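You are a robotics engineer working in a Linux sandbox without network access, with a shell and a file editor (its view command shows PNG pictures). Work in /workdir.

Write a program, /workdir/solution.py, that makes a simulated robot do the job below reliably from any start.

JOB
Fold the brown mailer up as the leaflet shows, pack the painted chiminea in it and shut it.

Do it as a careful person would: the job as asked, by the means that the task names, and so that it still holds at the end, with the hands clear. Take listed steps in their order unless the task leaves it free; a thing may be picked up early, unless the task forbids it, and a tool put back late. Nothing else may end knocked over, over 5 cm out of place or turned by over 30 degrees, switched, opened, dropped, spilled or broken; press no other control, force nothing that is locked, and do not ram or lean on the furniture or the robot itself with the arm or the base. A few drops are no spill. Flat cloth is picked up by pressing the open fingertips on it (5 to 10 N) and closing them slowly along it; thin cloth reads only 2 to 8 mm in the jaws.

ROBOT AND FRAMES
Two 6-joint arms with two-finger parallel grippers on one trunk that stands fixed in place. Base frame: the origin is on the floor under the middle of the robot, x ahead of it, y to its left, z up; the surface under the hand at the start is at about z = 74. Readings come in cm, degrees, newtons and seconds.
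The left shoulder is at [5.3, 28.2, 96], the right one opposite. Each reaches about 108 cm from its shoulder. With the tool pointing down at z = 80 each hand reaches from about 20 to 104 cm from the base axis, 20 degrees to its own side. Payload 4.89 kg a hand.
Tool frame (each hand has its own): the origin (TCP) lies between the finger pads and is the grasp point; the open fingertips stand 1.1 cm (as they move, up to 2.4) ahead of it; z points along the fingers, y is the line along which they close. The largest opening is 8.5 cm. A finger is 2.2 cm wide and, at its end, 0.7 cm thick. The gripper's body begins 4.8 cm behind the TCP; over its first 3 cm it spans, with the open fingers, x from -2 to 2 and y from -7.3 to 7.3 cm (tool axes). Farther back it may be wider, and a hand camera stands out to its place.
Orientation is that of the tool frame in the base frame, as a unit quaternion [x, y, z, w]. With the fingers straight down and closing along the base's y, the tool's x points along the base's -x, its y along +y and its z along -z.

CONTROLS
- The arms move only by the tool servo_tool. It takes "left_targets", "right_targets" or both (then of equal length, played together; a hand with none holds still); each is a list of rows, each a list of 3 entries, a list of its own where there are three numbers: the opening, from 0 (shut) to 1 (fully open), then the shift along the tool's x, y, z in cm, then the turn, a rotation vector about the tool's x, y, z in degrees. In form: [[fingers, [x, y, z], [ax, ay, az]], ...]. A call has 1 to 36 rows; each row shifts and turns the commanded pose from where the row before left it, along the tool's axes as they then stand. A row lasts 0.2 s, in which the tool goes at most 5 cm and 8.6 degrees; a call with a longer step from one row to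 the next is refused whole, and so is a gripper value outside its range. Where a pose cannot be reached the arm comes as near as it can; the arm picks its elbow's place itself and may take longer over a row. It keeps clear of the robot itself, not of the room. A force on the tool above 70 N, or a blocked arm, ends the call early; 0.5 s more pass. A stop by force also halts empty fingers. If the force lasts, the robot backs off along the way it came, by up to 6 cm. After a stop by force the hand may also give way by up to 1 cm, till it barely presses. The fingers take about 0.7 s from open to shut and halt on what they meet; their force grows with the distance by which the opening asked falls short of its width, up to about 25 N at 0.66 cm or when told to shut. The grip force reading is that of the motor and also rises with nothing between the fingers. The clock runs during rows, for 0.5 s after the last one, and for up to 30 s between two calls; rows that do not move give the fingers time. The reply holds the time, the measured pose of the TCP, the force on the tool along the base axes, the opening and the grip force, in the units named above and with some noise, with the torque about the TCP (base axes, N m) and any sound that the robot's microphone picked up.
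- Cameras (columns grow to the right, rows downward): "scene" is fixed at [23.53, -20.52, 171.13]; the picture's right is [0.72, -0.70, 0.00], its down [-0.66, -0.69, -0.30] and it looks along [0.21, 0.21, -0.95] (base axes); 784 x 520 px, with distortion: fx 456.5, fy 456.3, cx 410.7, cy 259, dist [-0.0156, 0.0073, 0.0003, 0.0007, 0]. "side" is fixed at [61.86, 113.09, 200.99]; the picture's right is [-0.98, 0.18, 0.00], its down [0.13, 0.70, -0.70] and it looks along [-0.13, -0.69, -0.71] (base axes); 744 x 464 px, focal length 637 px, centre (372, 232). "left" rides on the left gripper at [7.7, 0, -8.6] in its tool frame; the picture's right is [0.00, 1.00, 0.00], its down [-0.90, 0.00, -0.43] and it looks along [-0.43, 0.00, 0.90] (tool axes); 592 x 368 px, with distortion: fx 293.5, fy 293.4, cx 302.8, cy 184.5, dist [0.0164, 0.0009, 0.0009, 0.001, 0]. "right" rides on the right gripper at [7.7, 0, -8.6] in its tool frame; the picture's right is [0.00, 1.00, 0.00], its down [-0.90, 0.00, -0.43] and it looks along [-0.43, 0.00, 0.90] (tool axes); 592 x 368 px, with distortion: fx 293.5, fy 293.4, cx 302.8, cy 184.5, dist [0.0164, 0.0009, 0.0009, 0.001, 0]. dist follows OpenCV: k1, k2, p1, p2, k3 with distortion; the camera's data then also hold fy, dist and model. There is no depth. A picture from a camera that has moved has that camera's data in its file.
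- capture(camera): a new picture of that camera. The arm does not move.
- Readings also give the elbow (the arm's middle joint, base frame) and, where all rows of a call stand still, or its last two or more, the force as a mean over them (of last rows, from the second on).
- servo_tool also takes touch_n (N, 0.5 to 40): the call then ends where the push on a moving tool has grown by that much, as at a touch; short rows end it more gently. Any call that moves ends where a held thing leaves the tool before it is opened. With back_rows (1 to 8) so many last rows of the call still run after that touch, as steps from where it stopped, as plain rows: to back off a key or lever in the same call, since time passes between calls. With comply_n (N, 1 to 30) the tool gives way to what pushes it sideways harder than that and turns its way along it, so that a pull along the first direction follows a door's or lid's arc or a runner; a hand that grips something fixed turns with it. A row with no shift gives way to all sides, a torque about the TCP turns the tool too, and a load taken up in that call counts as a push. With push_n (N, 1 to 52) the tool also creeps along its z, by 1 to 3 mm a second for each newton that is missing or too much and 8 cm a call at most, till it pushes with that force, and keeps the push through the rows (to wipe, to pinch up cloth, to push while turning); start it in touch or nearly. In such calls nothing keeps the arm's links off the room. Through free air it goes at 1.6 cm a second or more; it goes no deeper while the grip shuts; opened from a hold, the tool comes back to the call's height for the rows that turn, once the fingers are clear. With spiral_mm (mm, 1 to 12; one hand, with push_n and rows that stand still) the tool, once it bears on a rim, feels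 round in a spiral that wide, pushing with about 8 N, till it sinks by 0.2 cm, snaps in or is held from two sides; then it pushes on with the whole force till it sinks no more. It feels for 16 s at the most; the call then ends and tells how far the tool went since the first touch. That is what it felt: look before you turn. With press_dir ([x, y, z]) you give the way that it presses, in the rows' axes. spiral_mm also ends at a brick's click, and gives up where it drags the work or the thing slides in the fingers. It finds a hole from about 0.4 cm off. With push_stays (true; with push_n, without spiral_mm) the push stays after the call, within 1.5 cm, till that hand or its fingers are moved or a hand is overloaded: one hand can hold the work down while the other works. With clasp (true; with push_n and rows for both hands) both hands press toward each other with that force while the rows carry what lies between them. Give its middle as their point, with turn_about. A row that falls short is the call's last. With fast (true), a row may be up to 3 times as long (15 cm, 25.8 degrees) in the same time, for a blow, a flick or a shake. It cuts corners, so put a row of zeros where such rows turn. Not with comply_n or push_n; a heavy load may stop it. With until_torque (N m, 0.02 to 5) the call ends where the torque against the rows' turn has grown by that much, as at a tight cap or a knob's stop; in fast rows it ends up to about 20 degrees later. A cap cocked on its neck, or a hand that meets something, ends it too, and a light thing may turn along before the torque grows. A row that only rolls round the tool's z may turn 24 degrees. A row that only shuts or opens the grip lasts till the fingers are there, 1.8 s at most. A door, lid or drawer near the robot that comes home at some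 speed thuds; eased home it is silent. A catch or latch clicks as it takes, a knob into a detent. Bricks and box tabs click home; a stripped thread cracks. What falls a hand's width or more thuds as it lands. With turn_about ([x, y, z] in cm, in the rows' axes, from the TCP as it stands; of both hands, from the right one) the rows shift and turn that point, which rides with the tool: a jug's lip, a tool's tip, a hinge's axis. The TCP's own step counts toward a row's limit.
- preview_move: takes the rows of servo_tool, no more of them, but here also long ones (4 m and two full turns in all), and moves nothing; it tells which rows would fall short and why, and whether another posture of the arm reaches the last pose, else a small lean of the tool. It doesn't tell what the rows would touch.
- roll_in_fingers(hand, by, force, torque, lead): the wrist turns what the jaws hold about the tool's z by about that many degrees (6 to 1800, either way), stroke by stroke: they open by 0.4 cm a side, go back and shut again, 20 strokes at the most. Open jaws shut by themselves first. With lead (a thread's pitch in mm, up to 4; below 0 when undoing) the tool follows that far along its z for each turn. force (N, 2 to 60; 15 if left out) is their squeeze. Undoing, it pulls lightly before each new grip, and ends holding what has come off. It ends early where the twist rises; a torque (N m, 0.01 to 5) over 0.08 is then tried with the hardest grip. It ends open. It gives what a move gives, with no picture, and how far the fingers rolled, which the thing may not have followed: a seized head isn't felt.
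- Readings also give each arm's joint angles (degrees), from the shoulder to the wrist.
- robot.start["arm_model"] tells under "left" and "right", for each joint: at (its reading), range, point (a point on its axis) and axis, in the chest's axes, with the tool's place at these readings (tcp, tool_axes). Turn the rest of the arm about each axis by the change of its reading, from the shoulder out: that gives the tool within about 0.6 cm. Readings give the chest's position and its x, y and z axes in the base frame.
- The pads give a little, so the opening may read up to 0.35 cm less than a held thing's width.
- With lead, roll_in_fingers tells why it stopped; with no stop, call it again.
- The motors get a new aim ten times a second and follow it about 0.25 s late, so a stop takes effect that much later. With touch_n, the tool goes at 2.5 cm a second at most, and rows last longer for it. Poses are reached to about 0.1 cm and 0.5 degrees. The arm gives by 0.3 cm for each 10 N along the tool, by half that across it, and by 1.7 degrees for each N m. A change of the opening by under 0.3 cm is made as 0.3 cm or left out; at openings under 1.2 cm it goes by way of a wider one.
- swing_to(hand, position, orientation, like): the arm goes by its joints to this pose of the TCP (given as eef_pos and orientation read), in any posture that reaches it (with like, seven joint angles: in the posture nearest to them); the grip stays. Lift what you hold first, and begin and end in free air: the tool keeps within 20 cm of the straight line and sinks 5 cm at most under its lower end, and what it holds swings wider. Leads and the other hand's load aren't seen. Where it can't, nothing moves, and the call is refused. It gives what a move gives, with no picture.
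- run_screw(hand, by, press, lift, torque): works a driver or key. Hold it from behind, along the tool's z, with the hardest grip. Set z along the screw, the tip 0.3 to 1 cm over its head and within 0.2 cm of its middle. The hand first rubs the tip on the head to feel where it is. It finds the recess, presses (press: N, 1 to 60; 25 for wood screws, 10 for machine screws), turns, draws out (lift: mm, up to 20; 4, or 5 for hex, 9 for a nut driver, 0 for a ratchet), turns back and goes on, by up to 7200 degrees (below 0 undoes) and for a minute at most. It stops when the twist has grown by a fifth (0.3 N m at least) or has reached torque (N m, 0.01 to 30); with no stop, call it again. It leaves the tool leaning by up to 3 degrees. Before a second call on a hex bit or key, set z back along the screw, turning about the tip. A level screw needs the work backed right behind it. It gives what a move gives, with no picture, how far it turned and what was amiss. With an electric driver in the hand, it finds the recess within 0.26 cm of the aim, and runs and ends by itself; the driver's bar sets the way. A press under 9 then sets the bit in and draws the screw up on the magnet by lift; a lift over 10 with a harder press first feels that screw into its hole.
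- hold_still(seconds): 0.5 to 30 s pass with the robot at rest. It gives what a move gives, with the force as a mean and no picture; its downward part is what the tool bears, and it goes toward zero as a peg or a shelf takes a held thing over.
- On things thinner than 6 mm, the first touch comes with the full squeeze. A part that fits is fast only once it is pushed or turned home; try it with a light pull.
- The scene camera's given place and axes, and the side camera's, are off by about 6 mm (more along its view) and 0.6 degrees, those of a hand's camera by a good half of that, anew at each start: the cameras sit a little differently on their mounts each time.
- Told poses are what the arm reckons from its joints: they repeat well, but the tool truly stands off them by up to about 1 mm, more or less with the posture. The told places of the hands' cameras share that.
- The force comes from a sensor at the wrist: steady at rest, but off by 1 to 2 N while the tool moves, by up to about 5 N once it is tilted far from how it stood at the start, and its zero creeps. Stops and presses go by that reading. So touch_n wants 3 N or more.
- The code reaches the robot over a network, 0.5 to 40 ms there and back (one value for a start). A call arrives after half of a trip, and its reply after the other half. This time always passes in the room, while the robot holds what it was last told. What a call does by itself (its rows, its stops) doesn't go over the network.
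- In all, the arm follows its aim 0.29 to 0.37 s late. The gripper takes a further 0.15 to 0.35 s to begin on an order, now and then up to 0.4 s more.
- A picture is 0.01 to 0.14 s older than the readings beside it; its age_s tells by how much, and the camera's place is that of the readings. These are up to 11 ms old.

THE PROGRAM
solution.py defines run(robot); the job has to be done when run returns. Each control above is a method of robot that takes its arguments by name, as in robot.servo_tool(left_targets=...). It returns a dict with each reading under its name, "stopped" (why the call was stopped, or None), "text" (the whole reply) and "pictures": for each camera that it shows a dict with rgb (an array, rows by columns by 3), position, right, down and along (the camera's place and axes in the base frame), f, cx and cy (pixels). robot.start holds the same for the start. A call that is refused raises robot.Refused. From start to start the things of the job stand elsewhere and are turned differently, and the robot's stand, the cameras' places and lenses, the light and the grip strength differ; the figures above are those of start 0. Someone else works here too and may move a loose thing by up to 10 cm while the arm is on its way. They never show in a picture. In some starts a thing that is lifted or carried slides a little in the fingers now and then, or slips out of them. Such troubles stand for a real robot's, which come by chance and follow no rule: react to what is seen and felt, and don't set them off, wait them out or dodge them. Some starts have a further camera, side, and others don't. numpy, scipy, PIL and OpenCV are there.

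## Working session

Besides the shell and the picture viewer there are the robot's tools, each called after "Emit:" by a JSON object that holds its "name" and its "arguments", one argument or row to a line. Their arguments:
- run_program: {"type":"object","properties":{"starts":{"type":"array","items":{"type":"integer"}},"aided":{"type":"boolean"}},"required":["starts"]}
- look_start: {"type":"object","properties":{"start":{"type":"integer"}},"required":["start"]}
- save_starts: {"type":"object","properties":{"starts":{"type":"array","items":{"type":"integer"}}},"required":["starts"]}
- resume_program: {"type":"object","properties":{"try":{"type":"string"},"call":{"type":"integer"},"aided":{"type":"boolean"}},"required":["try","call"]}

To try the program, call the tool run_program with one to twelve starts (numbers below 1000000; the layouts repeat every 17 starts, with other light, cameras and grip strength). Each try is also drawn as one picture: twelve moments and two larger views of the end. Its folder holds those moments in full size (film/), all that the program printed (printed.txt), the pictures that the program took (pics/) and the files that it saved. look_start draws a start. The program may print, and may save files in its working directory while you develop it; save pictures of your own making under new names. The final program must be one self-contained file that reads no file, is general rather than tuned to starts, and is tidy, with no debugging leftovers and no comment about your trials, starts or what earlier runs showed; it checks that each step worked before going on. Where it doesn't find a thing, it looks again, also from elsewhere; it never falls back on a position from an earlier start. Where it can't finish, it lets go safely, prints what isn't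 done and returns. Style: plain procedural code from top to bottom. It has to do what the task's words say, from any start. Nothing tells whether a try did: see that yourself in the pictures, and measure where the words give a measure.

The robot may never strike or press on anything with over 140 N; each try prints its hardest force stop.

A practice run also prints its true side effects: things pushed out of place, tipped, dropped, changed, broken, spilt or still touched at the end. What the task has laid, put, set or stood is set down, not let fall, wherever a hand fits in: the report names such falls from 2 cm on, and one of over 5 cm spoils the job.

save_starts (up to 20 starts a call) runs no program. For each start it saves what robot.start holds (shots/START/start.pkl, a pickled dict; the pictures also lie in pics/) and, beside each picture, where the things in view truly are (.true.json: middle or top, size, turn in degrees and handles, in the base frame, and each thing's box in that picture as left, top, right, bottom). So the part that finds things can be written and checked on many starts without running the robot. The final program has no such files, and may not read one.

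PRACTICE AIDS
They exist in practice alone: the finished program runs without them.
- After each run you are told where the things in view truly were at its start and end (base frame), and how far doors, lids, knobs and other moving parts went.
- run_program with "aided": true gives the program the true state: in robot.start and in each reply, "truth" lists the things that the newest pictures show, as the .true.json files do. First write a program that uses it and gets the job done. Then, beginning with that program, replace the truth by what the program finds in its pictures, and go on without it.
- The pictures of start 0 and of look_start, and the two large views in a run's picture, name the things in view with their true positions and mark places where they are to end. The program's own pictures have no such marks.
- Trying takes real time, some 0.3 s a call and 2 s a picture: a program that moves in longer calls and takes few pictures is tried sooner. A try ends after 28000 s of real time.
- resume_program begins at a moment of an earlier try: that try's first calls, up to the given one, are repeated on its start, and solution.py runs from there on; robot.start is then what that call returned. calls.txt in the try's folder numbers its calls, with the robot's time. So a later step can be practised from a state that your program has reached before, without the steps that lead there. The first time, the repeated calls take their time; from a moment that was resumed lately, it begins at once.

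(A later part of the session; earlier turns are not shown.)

View /tmp/m0.png

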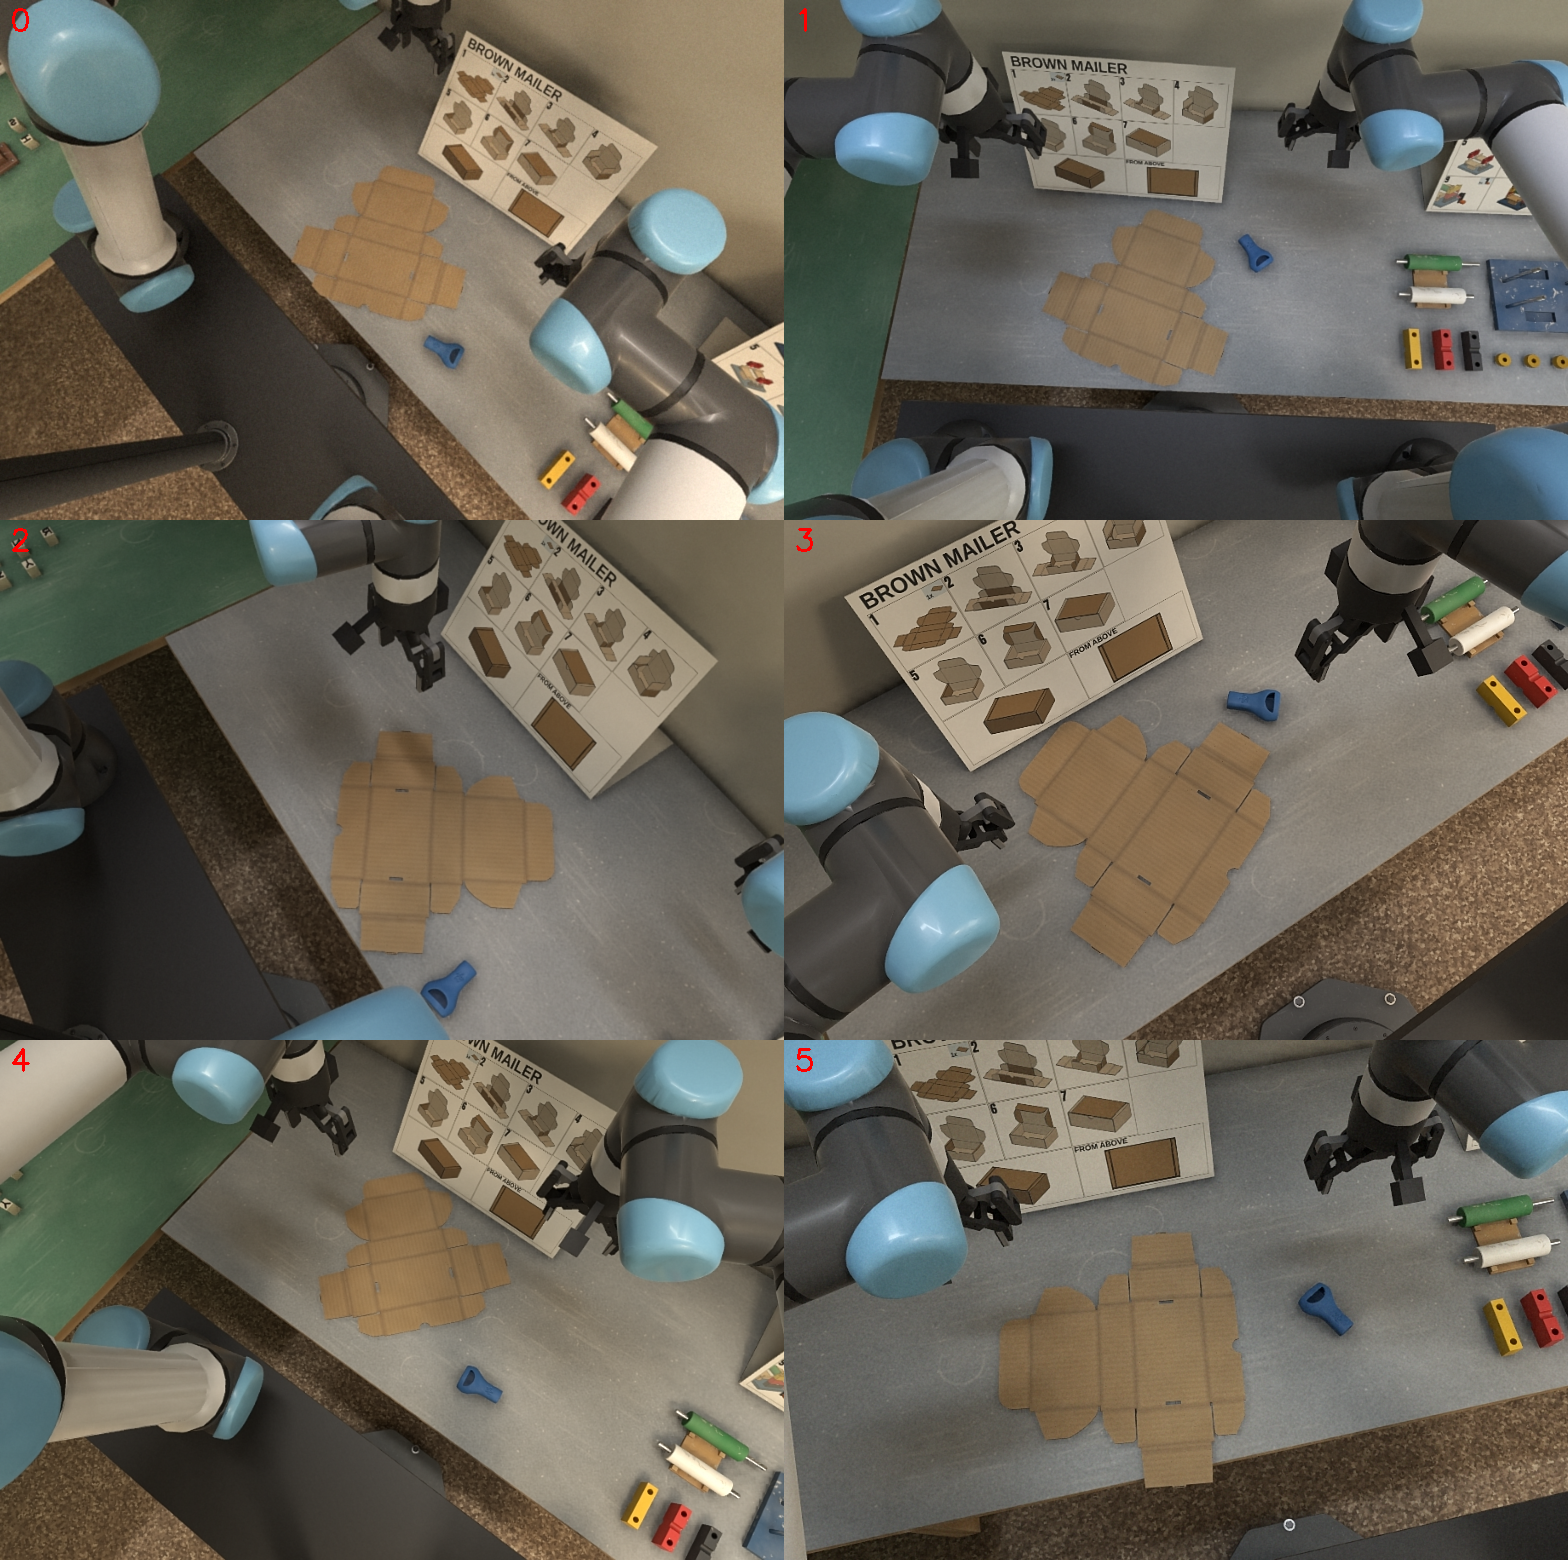

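View /tmp/m1.png

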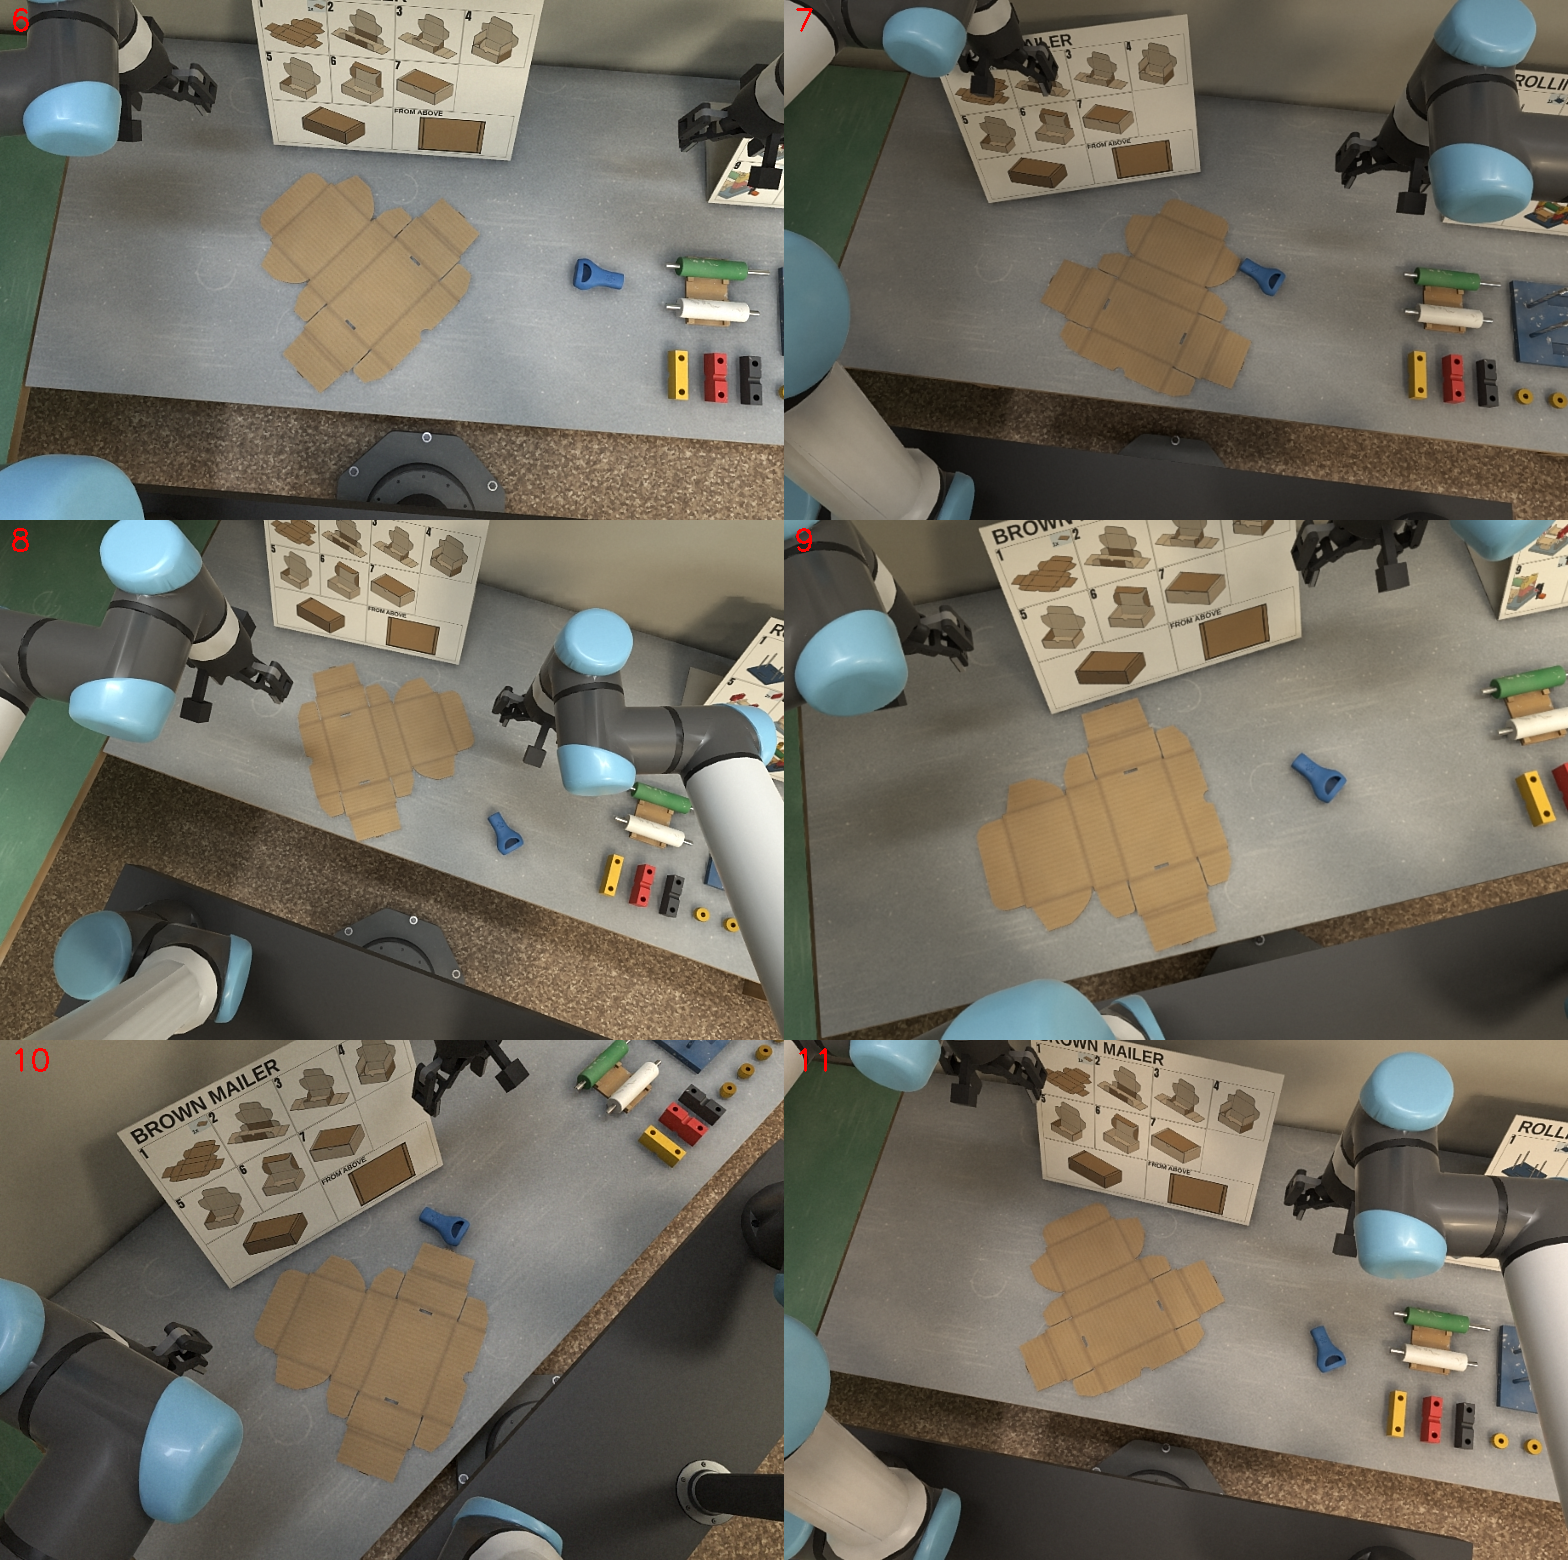

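View /tmp/m2.png

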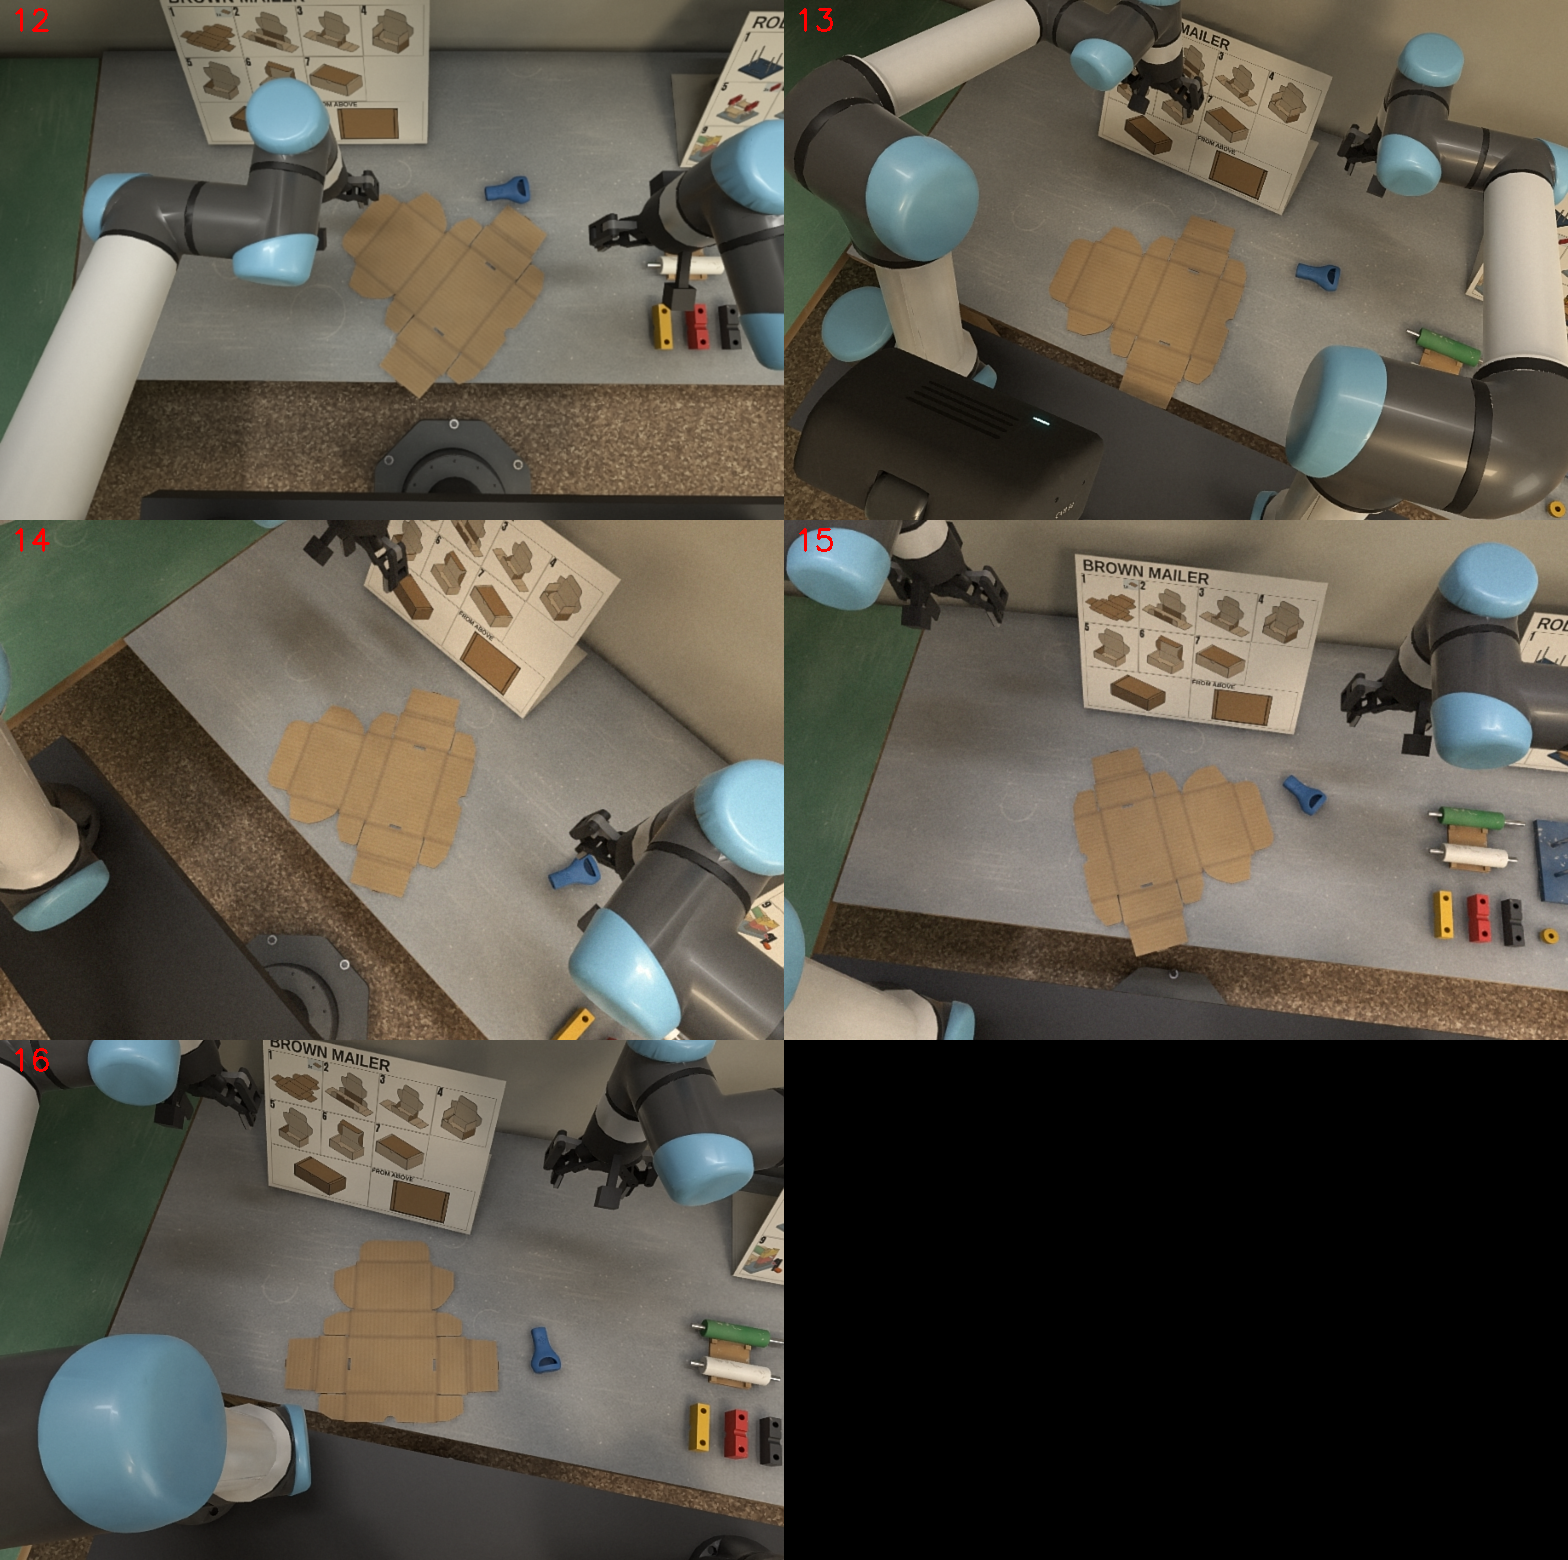

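```bash
cd /workdir; python3 -c "
import json,pickle,glob,numpy as np
acc={}
for s in range(17):
    th={}
    for c in ['scene','side','left','right']:
        for t in json.load(open(f'shots/{s}/pics/000_{c}.true.json'))['things']: th[t['name']]=t
    m=th['brown mailer']; a=np.radians(m['yaw']); c=np.array(m['centre'])
    R=np.array([[np.cos(a),np.sin(a),0],[-np.sin(a),np.cos(a),0],[0,0,1]])
    for n,t in th.items():
        if 'moves' in t:
            acc.setdefault(n,[]).append(np.r_[R@(t['centre']-c),R@(t['pivot']-c),R@np.array(t['axis']),R@(t.get('handles',[c])[0]-c),t['shut_open']])
np.set_printoptions(precision=2,suppress=True,linewidth=200)
for n,v in acc.items(): print(n.ljust(32),len(v),np.mean(v,0))
"
mkdir -p dev
cat > solution.py <<'EOF'
import numpy as np, cv2, pickle, os, sys
from scipy.spatial.transform import Rotation as Rot

def pose(r, h):
    return np.array(r[h+'_eef_pos'], float), Rot.from_quat(r[h+'_orientation']).as_matrix()

def goto(robot, r, h, p, R, g=1.0):
    p0, R0 = pose(r, h)
    rv = Rot.from_matrix(R0.T @ R).as_rotvec()
    n = int(max(1, np.ceil(np.linalg.norm(p-p0)/4), np.ceil(np.degrees(np.linalg.norm(rv))/8)))
    rows = []
    Rc = R0
    for i in range(n):
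        rows.append([g, list(Rc.T @ (p-p0)/n), list(np.degrees(rv)/n)])
        Rc = Rc @ Rot.from_rotvec(rv/n).as_matrix()
    for i in range(0, n, 36):
        r = robot.servo_tool(**{h+'_targets': rows[i:i+36]})
    print(r['text'], list(r['pictures']))
    return r

def run(robot):
    print(os.getcwd(), os.listdir('.'), os.path.exists('/workdir/dev'))
    print([a for a in dir(robot) if not a.startswith('_')])
    r = robot.start
    D = np.diag([-1., 1, -1])
    Ry = lambda a: Rot.from_euler('y', a, degrees=True).as_matrix()
    r = goto(robot, r, 'right', np.array([45, -40, 106.]), D)
    r = goto(robot, r, 'left', np.array([45, 20, 106.]), D)
    for y in (27, 16, 5):
        r = goto(robot, r, 'left', np.array([58, y, 99.]), Ry(-30) @ D)
        robot.capture(camera='left')
    r = goto(robot, r, 'left', np.array([52, 13, 100.]), Ry(25) @ D)
    robot.capture(camera='left')
    r = goto(robot, r, 'left', np.array([42, 13, 106.]), Ry(25) @ D)
    robot.capture(camera='left')
    r = goto(robot, r, 'left', np.array([38, 13, 86.]), Ry(25) @ D)
    robot.capture(camera='left')
    robot.capture(camera='side')
    c = robot.capture(camera='scene')
    print(c.keys(), c['text'], c.get('truth'))
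EOF
```

```text
brown mailer tuck flap           16 [ 0.05 22.4   0.    0.05 20.19  0.    1.   -0.    0.    0.04 23.82  0.   90.    0.  ]
brown mailer lid                 16 [ 0.04 15.25  0.    0.03 10.24  0.    1.   -0.    0.    0.    0.    0.   90.    0.  ]
brown mailer left lid wing       15 [ -8.99  15.35   0.    -7.17  15.1    0.     0.     1.     0.   -10.56  16.45   0.    90.     0.  ]
brown mailer right lid wing      15 [ 9.06 15.3   0.    7.24 15.04  0.   -0.   -1.    0.   10.66 16.38  0.   90.    0.  ]
brown mailer right inner wall    11 [16.58 -0.04  0.   14.12 -0.03  0.   -0.   -1.    0.   18.32 -0.04  0.   90.    0.  ]
brown mailer back wall           14 [ 0.01  7.72  0.    0.    5.13  0.    1.   -0.    0.    0.    0.    0.   90.    0.  ]
brown mailer right wall top      12 [13.79 -0.05  0.   13.42 -0.05  0.   -0.   -1.    0.    0.    0.    0.   90.    0.  ]
brown mailer left back ear       13 [-10.22   7.56   0.    -7.97   7.76   0.     0.     1.     0.   -11.92   7.18   0.    90.     0.  ]
brown mailer right outer wall    10 [10.88 -0.02  0.    8.34 -0.04  0.   -0.   -1.    0.    0.    0.    0.   90.    0.  ]
brown mailer right front ear     12 [10.18 -7.6   0.    7.96 -7.8   0.   -0.   -1.    0.   11.91 -7.2   0.   90.    0.  ]
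brown mailer right back ear      11 [10.24  7.52  0.    8.    7.73  0.   -0.   -1.    0.   11.95  7.12  0.   90.    0.  ]
brown mailer left inner wall     8 [-16.58   0.02   0.   -14.1    0.     0.     0.     1.     0.   -18.32   0.     0.    90.     0.  ]
brown mailer left wall top       9 [-13.77   0.01   0.   -13.43   0.02   0.     0.     1.     0.     0.     0.     0.    90.     0.  ]
brown mailer left outer wall     8 [-10.89   0.01   0.    -8.33  -0.     0.     0.     1.     0.     0.     0.     0.    90.     0.  ]
brown mailer left front ear      5 [-10.23  -7.54   0.    -7.99  -7.73   0.     0.     1.     0.   -11.93  -7.16   0.    90.     0.  ]
brown mailer front wall          4 [-0.03 -7.68  0.   -0.04 -5.13  0.   -1.    0.01  0.    0.    0.    0.   90.    0.  ]
```

Emit:
{"name": "run_program", "arguments": {
  "starts": [1],
  "aided": true
}}

```text
start 1: the program ran to its end; ended at 13 s after 16 calls; force stops 0; side effects: none; picture: runs/002_start1/film.png
truly, at the start (base frame, cm): brown mailer middle [33.5, 13.4, 74.1], turned -108.0 degrees; painted chiminea middle [49.2, -11.1, 75.3], turned -53.0 degrees; brown mailer inside top [33.9, 13.3, 74.3], turned -108.0 degrees; mailer leaflet middle [71.1, 16.5, 87.3], turned -93.0 degrees; brown mailer left lid wing middle [50.8, 17.2, 74.1], turned to 0.0 degrees (shut 90.0, open 0.0); brown mailer right lid wing middle [45.3, 0.1, 74.1], turned to 0.0 degrees (shut 90.0, open 0.0); brown mailer left back ear middle [43.8, 20.8, 74.1], turned to 0.0 degrees (shut 90.0, open 0.0); brown mailer left inner wall middle [38.6, 29.2, 74.1], turned to -0.0 degrees (shut 90.0, open 0.0); brown mailer tuck flap middle [54.8, 6.5, 74.1], turned to -0.0 degrees (shut 90.0, open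 0.0); brown mailer left wall top middle [37.7, 26.5, 74.1], turned to -0.0 degrees (shut 90.0, open 0.0); brown mailer left outer wall middle [36.8, 23.8, 74.1], turned to -0.0 degrees (shut 90.0, open 0.0); brown mailer lid middle [48.0, 8.7, 74.1], turned to -0.0 degrees (shut 90.0, open 0.0); brown mailer right back ear middle [37.5, 1.3, 74.1], turned to 0.0 degrees (shut 90.0, open 0.0); brown mailer back wall middle [40.8, 11.0, 74.1], turned to -0.0 degrees (shut 90.0, open 0.0); drive roller middle [48.1, -49.5, 76.2], turned 179.0 degrees; brown mailer left front ear middle [29.4, 25.4, 74.1], turned to -0.0 degrees (shut 90.0, open 0.0)
truly, at the end (base frame, cm): brown mailer middle [33.5, 13.4, 74.1], turned -108.0 degrees; painted chiminea middle [49.2, -11.1, 75.3], turned -53.0 degrees; brown mailer inside top [33.9, 13.3, 74.3], turned -108.0 degrees; brown mailer back wall middle [40.8, 11.0, 74.1], turned to -0.0 degrees (shut 90.0, open 0.0); brown mailer left back ear middle [43.8, 20.8, 74.1], turned to 0.0 degrees (shut 90.0, open 0.0); brown mailer left outer wall middle [36.8, 23.8, 74.1], turned to -0.0 degrees (shut 90.0, open 0.0); brown mailer lid middle [48.0, 8.7, 74.1], turned to -0.0 degrees (shut 90.0, open 0.0); brown mailer right back ear middle [37.5, 1.3, 74.1], turned to 0.0 degrees (shut 90.0, open 0.0); brown mailer front wall middle [26.2, 15.8, 74.1], turned to 0.0 degrees (shut 90.0, open 0.0); brown mailer right outer wall middle [30.1, 3.0, 74.1], turned to -0.0 degrees (shut 90.0, open 0.0); brown mailer left wall top middle [37.7, 26.5, 74.1], turned to -0.0 degrees (shut 90.0, open 0.0); brown mailer left lid wing middle [50.8, 17.2, 74.1], turned to 0.0 degrees (shut 90.0, open 0.0); brown mailer right lid wing middle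 [45.3, 0.1, 74.1], turned to 0.0 degrees (shut 90.0, open 0.0); brown mailer left front ear middle [29.4, 25.4, 74.1], turned to -0.0 degrees (shut 90.0, open 0.0); brown mailer right wall top middle [29.2, 0.3, 74.1], turned to -0.0 degrees (shut 90.0, open 0.0); brown mailer left inner wall middle [38.6, 29.2, 74.1], turned to -0.0 degrees (shut 90.0, open 0.0)
truly, parts that move: brown mailer left lid wing turns from 90 (shut) to 0 (open) degrees: 0 at the start, 0 to 0 on the way, 0 at the end; brown mailer right lid wing turns from 90 (shut) to 0 (open) degrees: 0 at the start, 0 to 0 on the way, 0 at the end; brown mailer left back ear turns from 90 (shut) to 0 (open) degrees: 0 at the start, 0 to 0 on the way, 0 at the end; brown mailer left inner wall turns from 90 (shut) to 0 (open) degrees: -0 at the start, -0 to -0 on the way, -0 at the end; brown mailer tuck flap turns from 90 (shut) to 0 (open) degrees: -0 at the start, -0 to -0 on the way, -0 at the end; brown mailer left wall top turns from 90 (shut) to 0 (open) degrees: -0 at the start, -0 to -0 on the way, -0 at the end; brown mailer left outer wall turns from 90 (shut) to 0 (open) degrees: -0 at the start, -0 to -0 on the way, -0 at the end; brown mailer lid turns from 90 (shut) to 0 (open) degrees: -0 at the start, -0 to -0 on the way, -0 at the end
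': 'turns', 'axis': [-0.31, -0.95, 0.0], 'pivot': [38.4, 11.8, 74.1], 'now': -0.0, 'shut_open': [90.0, 0.0]}, {'name': 'brown mailer left back ear', 'centre': [43.8, 20.8, 74.1], 'handles': [[44.0, 22.5, 74.1]], 'moves': 'turns', 'axis': [0.95, -0.31, 0.0], 'pivot': [43.3, 18.6, 74.1], 'now': 0.0, 'shut_open': [90.0, 0.0]}, {'name': 'brown mailer left outer wall', 'centre': [36.8, 23.8, 74.1], 'moves': 'turns', 'axis': [0.95, -0.31, 0.0], 'pivot': [36.0, 21.3, 74.1], 'now': -0.0, 'shut_open': [90.0, 0.0]}, {'name': 'brown mailer lid', 'centre': [48.0, 8.7, 74.1], 'moves': 'turns', 'axis': [-0.31, -0.95, 0.0], 'pivot': [43.2, 10.2, 74.1], 'now': -0.0, 'shut_open': [90.0, 0.0]}, {'name': 'brown mailer right back ear', 'centre': [37.5, 1.3, 74.1], 'handles': [[36.6, -0.2, 74.1]], 'moves': 'turns', 'axis': [-0.95, 0.31, 0.0], 'pivot': [38.4, 3.4, 74.1], 'now': 0.0, 'shut_open': [90.0, 0.0]}, {'name': 'brown mailer front wall', 'centre': [26.2, 15.8, 74.1], 'moves': 'turns', 'axis': [0.31, 0.95, 0.0], 'pivot': [28.6, 15.0, 74.1], 'now': 0.0, 'shut_open': [90.0, 0.0]}, {'name': 'brown mailer right outer wall', 'centre': [30.1, 3.0, 74.1], 'moves': 'turns', 'axis': [-0.95, 0.31, 0.0], 'pivot': [30.9, 5.5, 74.1], 'now': -0.0, 'shut_open': [90.0, 0.0]}, {'name': 'brown mailer left wall top', 'centre': [37.7, 26.5, 74.1], 'moves': 'turns', 'axis': [0.95, -0.31, 0.0], 'pivot': [37.6, 26.2, 74.1], 'now': -0.0, 'shut_open': [90.0, 0.0]}, {'name': 'brown mailer left lid wing', 'centre': [50.8, 17.2, 74.1], 'handles': [[52.4, 18.4, 74.1]], 'moves': 'turns', 'axis': [0.95, -0.31, 0.0], 'pivot': [50.0, 15.6, 74.1], 'now': 0.0, 'shut_open': [90.0, 0.0]}, {'name': 'brown mailer right lid wing', 'centre': [45.3, 0.1, 74.1], 'handles': [[45.8, -1.8, 74.1]], 'moves': 'turns', 'axis': [-0.95,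 0.31, 0.0], 'pivot': [45.6, 1.9, 74.1], 'now': 0.0, 'shut_open': [90.0, 0.0]}, {'name': 'brown mailer left front ear', 'centre': [29.4, 25.4, 74.1], 'handles': [[30.3, 27.0, 74.1]], 'moves': 'turns', 'axis': [0.95, -0.31, 0.0], 'pivot': [28.6, 23.4, 74.1], 'now': -0.0, 'shut_open': [90.0, 0.0]}, {'name': 'brown mailer right wall top', 'centre': [29.2, 0.3, 74.1], 'moves': 'turns', 'axis': [-0.95, 0.31, 0.0], 'pivot': [29.3, 0.6, 74.1], 'now': -0.0, 'shut_open': [90.0, 0.0]}, {'name': 'brown mailer left inner wall', 'centre': [38.6, 29.2, 74.1], 'handles': [[39.1, 30.8, 74.1]], 'moves': 'turns', 'axis': [0.95, -0.31, 0.0], 'pivot': [37.8, 26.8, 74.1], 'now': -0.0, 'shut_open': [90.0, 0.0]}]
```

```bash
cd /workdir; ls runs runs/002_start1 runs/002_start1/*/; head -c 2500 runs/002_start1/printed.txt; cat runs/002_start1/calls.txt
python3 -c "
import cv2,glob,numpy as np
fs=sorted(glob.glob('runs/002_start1/pics/*left.png')); print(fs)
ims=[cv2.resize(cv2.imread(f),None,fx=1.5,fy=1.5,interpolation=cv2.INTER_CUBIC) for f in fs[-6:]]
ims=[cv2.rotate(i,cv2.ROTATE_180) for i in ims]
cv2.imwrite('/tmp/a.png',np.vstack([np.hstack(ims[i:i+2]) for i in (0,2,4)]))
"
```

```text
runs:
002_start1

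runs/002_start1:
calls.txt
film
film.png
pics
printed.txt
solution.py

runs/002_start1/film/:
00_0s.png
01_0s.png
02_5s.png
03_5s.png
04_5s.png
05_11s.png
06_11s.png
07_13s.png
08_13s.png
09_13s.png
10_13s.png
11_13s.png

runs/002_start1/pics/:
000_left.json
000_left.png
000_right.json
000_right.png
000_scene.json
000_scene.png
000_side.json
000_side.png
005_left.json
005_left.png
007_left.json
007_left.png
009_left.json
009_left.png
011_left.json
011_left.png
014_left.json
014_left.png
016_left.json
016_left.png
017_side.json
017_side.png
018_scene.json
018_scene.png
/workdir/runs/002_start1 ['.link', 'solution.py', 'printed.txt', 'pics'] True
['Refused', 'start']
time_s: 2.1
left_eef_pos: [54.04, 30.23, 108.13]
left_orientation: [0.0, 1.0, 0.0, 0.0]
left_contact_force: [-0.1, -0.5, -0.5]
left_ft_torque: [0.06, -0.02, -0.01]
left_grip_width: 8.53
left_grasp_force: 0.1
left_joint angles: [-2.0, -1.5, 0.0, 100.5, 99.0, 90.0, -2.0]
left_elbow: [4.91, 41.31, 138.51]
right_eef_pos: [44.97, -39.91, 105.95]
right_orientation: [0.0, 1.0, 0.002, 0.002]
right_contact_force: [-0.1, 0.3, -0.4]
right_ft_torque: [-0.05, 0.0, 0.01]
right_grip_width: 8.53
right_grasp_force: 0.1
right_joint angles: [-17.2, -16.5, 0.0, 116.2, 99.8, 89.8, -17.2]
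right_elbow: [-5.3, -37.8, 136.7]
right joints allow a turn about the tool's z of: [190.0, -150.0]
chest position: [0.0, -0.02, 96.0]
chest axes: [[1.0, -0.0001, 0.0], [0.0001, 1.0, 0.0], [0.0, 0.0, 1.0]] []
time_s: 3.5
left_eef_pos: [44.99, 20.01, 106.02]
left_orientation: [0.0, 1.0, 0.001, 0.001]
left_contact_force: [0.0, 0.4, -0.4]
left_ft_torque: [-0.05, 0.03, -0.01]
left_grip_width: 8.53
left_grasp_force: 0.0
left_joint angles: [12.1, -7.7, 0.0, 109.4, 101.7, 90.2, 12.1]
left_elbow: [0.3, 42.5, 138.1]
right_eef_pos: [45.0, -39.9, 105.97]
right_orientation: [0.0, 1.0, 0.0, 0.0]
right_contact_force: [-0.2, 0.2, -0.2]
right_ft_torque: [-0.04, -0.04, 0.01]
right_grip_width: 8.53
right_grasp_force: 0.1
right_joint angles: [-17.0, -16.4, 0.0, 116.0, 99.7, 90.0, -17.0]
right_elbow: [-5.2, -37.79, 136.81]
left joints allow a turn about the tool's z of: [180.0, -160.0]
chest position: [0.0, -0.02, 96.0]
chest axes: [[1.0, 0.0, 0.0], [0.0, 1.0, 0.0], [0.0, 0.0, 1.0]] []
time_s: 5.1
left_eef_pos: [57.93, 26.98, 99.04]
left_orientation: [0.001, 0.967, 0.0, 0.255]
left_contact_force: [0.5, -0.6, -0.5]
left_ft_torque: [0.03, 0.04, 0.05]
left_grip_width: 8.53
left_grasp_force: 0.0
left_joint angles: [2.2, 0.5, 0.0, 126.1, 156.1, 91.0, 1.8]
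left_elbow: [6.31, 41.31, 138.5]
right_eef_pos: [44.99, -39.9, 105.97]
right_orientation: [0.0, 1.0, 0.0, 0.0]
right_contact_force: [-0.1, 0.5, 0.0]
right_ft_torque: [-0.08, -0.03, 0.02]
right_grip_width: 8.53
right_grasp_force: 0.1
right_joint angles: [-17.0, -16.4, 0.0, 116.1, 99.7, 90.0, -17.0]
right_elbow: [-5.3, -37.8, 136.8]
left joints allow a turn about the tool's z of: [170.0, -170.0]
chest position: [-0.01, -0.02, 96.0]
chest axes: [[1.0, 0.0, 0.0001], [0.0, 1.0, 0.0], [-0.0001, 0.0, 1.0]] []
time_s: 6.5
left_eef_pos: [58.09, 15.94, 98.97]
left_orientation: [0.1 2.1 s servo_tool
2 3.5 s servo_tool
3 5.1 s servo_tool
4 5.1 s capture
5 6.5 s servo_tool
6 6.5 s capture
7 7.8 s servo_tool
8 7.8 s capture
9 10.0 s servo_tool
10 10.0 s capture
11 11.2 s servo_tool
12 11.2 s capture
13 13.0 s servo_tool
14 13.0 s capture
15 13.0 s capture
16 13.0 s capture
['runs/002_start1/pics/000_left.png', 'runs/002_start1/pics/005_left.png', 'runs/002_start1/pics/007_left.png', 'runs/002_start1/pics/009_left.png', 'runs/002_start1/pics/011_left.png', 'runs/002_start1/pics/014_left.png', 'runs/002_start1/pics/016_left.png']
```

View /tmp/a.png

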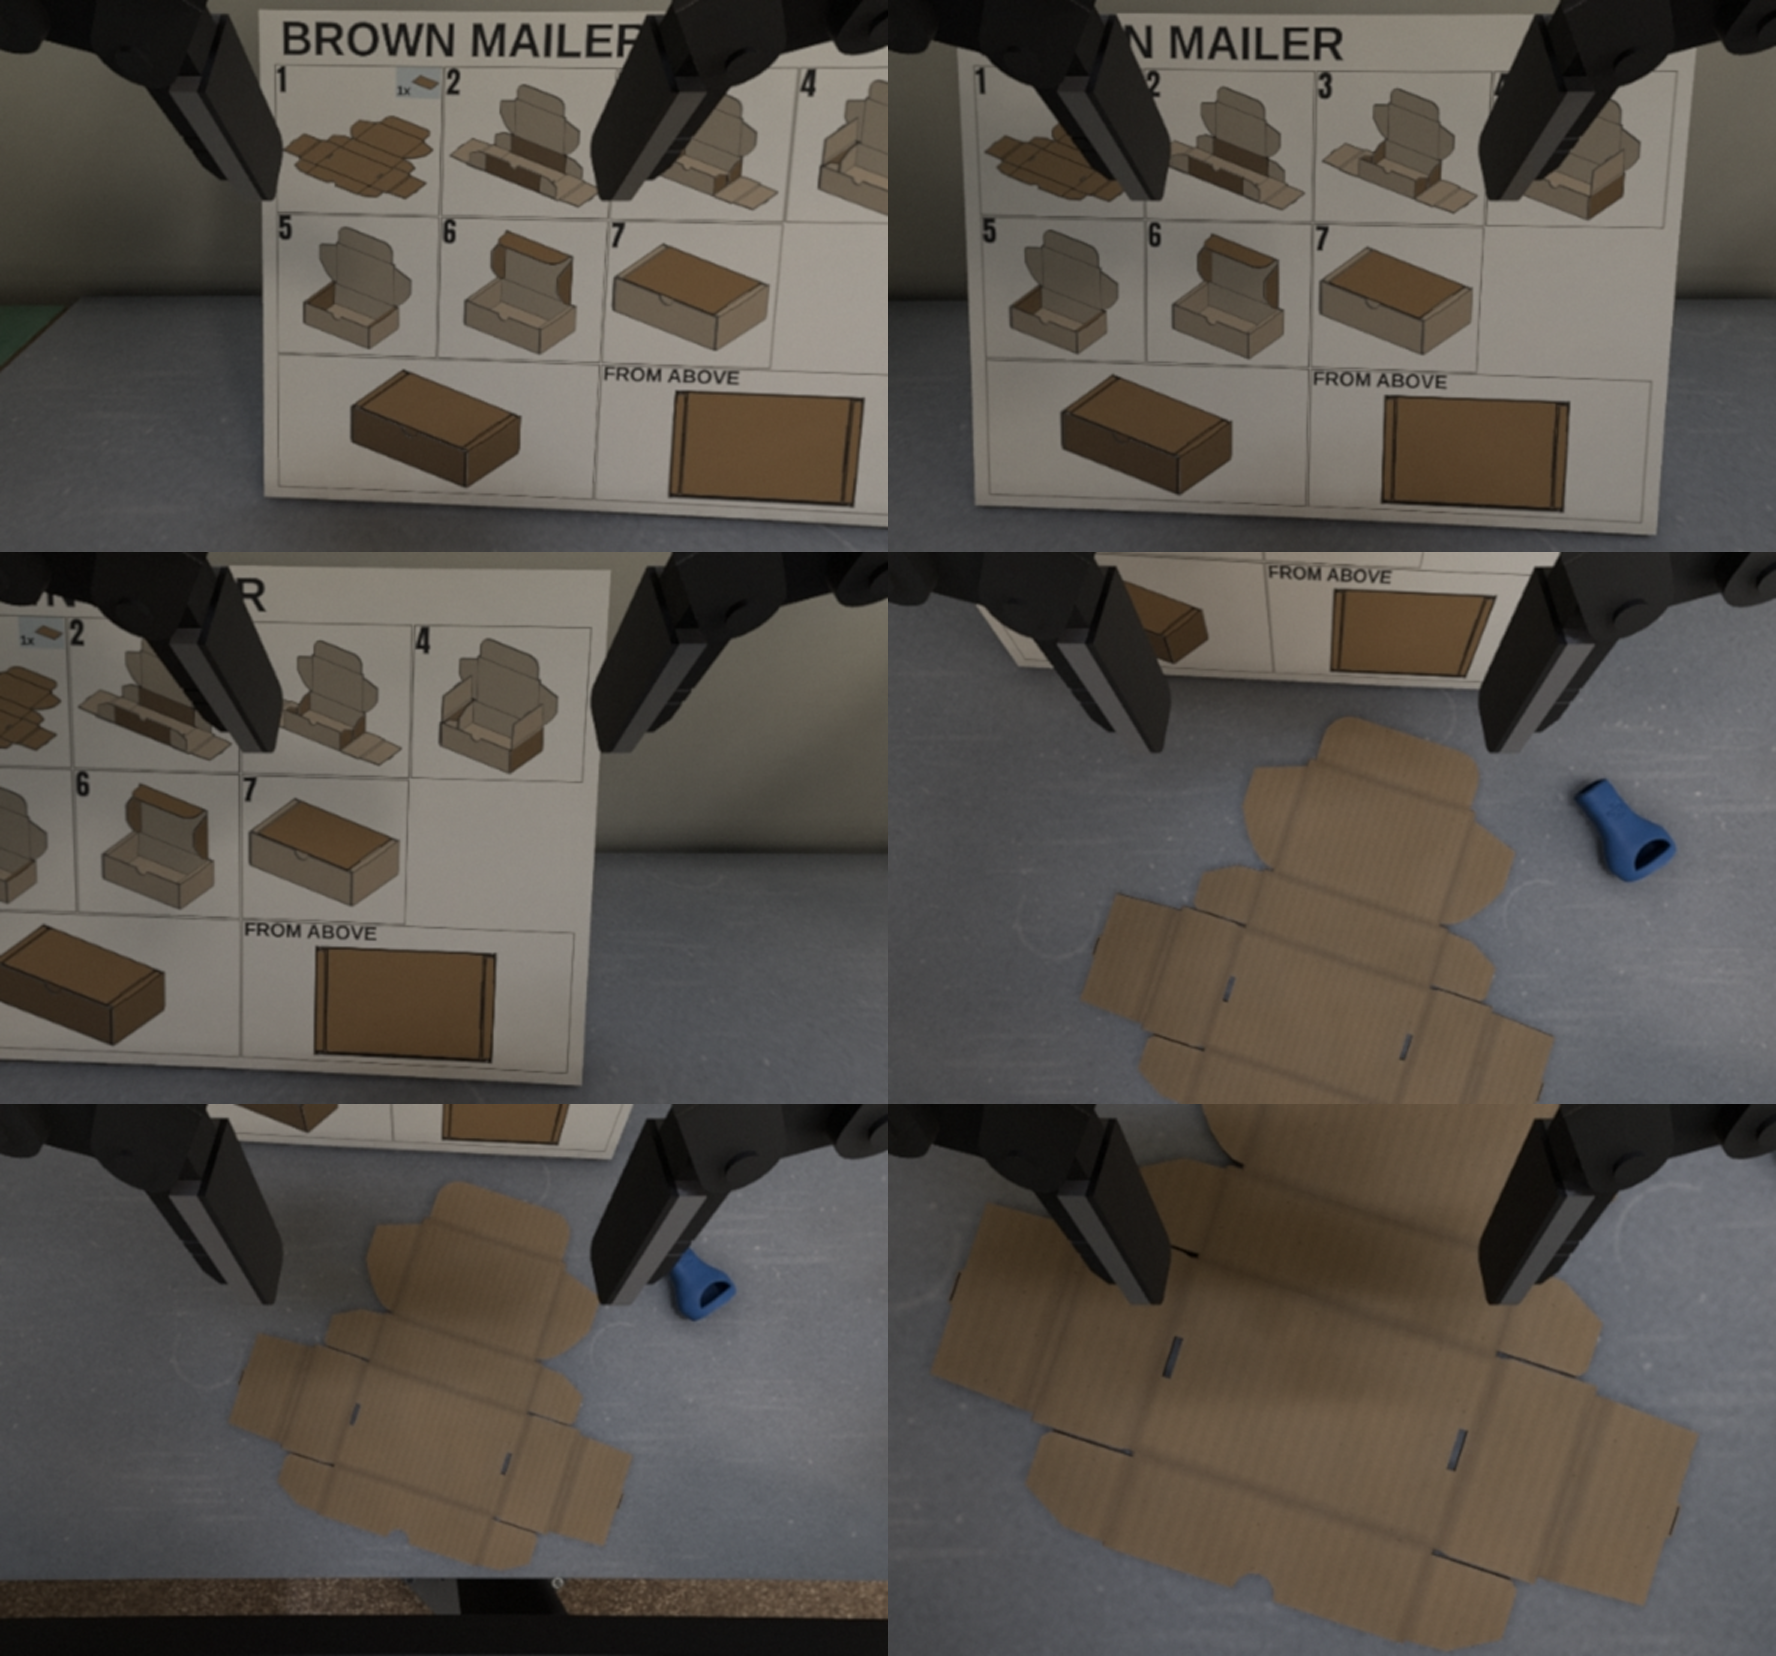

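```bash
cd /workdir; cat > dev/vis.py <<'EOF'
import cv2, json, numpy as np
def load(path):
    c=json.load(open(path.replace('.png','.json')))
    c={k:(np.array(v,float) if isinstance(v,list) else v) for k,v in c.items()}
    c['rgb']=cv2.imread(path)[:,:,::-1].copy()
    return c
def project(c,P):
    P=np.asarray(P,float)-c['position']
    z=P@c['along']; x=P@c['right']/z; y=P@c['down']/z
    if 'dist' in c:
        k1,k2,p1,p2,k3=c['dist']; r2=x*x+y*y; k=1+k1*r2+k2*r2*r2+k3*r2**3
        x,y=x*k+2*p1*x*y+p2*(r2+2*x*x), y*k+p1*(r2+2*y*y)+2*p2*x*y
    return np.stack([c['cx']+c['f']*x, c['cy']+c.get('fy',c['f'])*y],-1)
def rect(c,ctr,yaw,xr,yr,s,z):
    xs=np.arange(xr[0],xr[1],1/s); ys=np.arange(yr[1],yr[0],-1/s)
    X,Y=np.meshgrid(xs,ys); a=np.radians(yaw)
    P=np.stack([ctr[0]+X*np.cos(a)-Y*np.sin(a),ctr[1]+X*np.sin(a)+Y*np.cos(a),np.full_like(X,z)],-1)
    uv=project(c,P).astype(np.float32)
    return cv2.remap(c['rgb'],uv[...,0],uv[...,1],cv2.INTER_CUBIC)
EOF
python3 -c "
import sys; sys.path.insert(0,'dev')
from vis import *
s=36
a=rect(load('runs/002_start1/pics/016_left.png'),(33.5,13.4),-108,(-21,21),(-12,6),s,74.3)
b=rect(load('runs/002_start1/pics/011_left.png'),(33.5,13.4),-108,(-21,21),(6,26),s,74.3)
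im=np.clip(np.vstack([b,a])*1.6,0,255).astype(np.uint8)[:,:,::-1].copy()
for x in range(-20,21,1):
  for y in range(-12,26,1):
    cv2.circle(im,(int((x+21)*s),int((26-y)*s)),2 if x%5==0 and y%5==0 else 1,(0,0,255) if x%5==0 or y%5==0 else (255,255,0),-1)
cv2.imwrite('/tmp/a.png',im)
"
```

```text
(no output)
```

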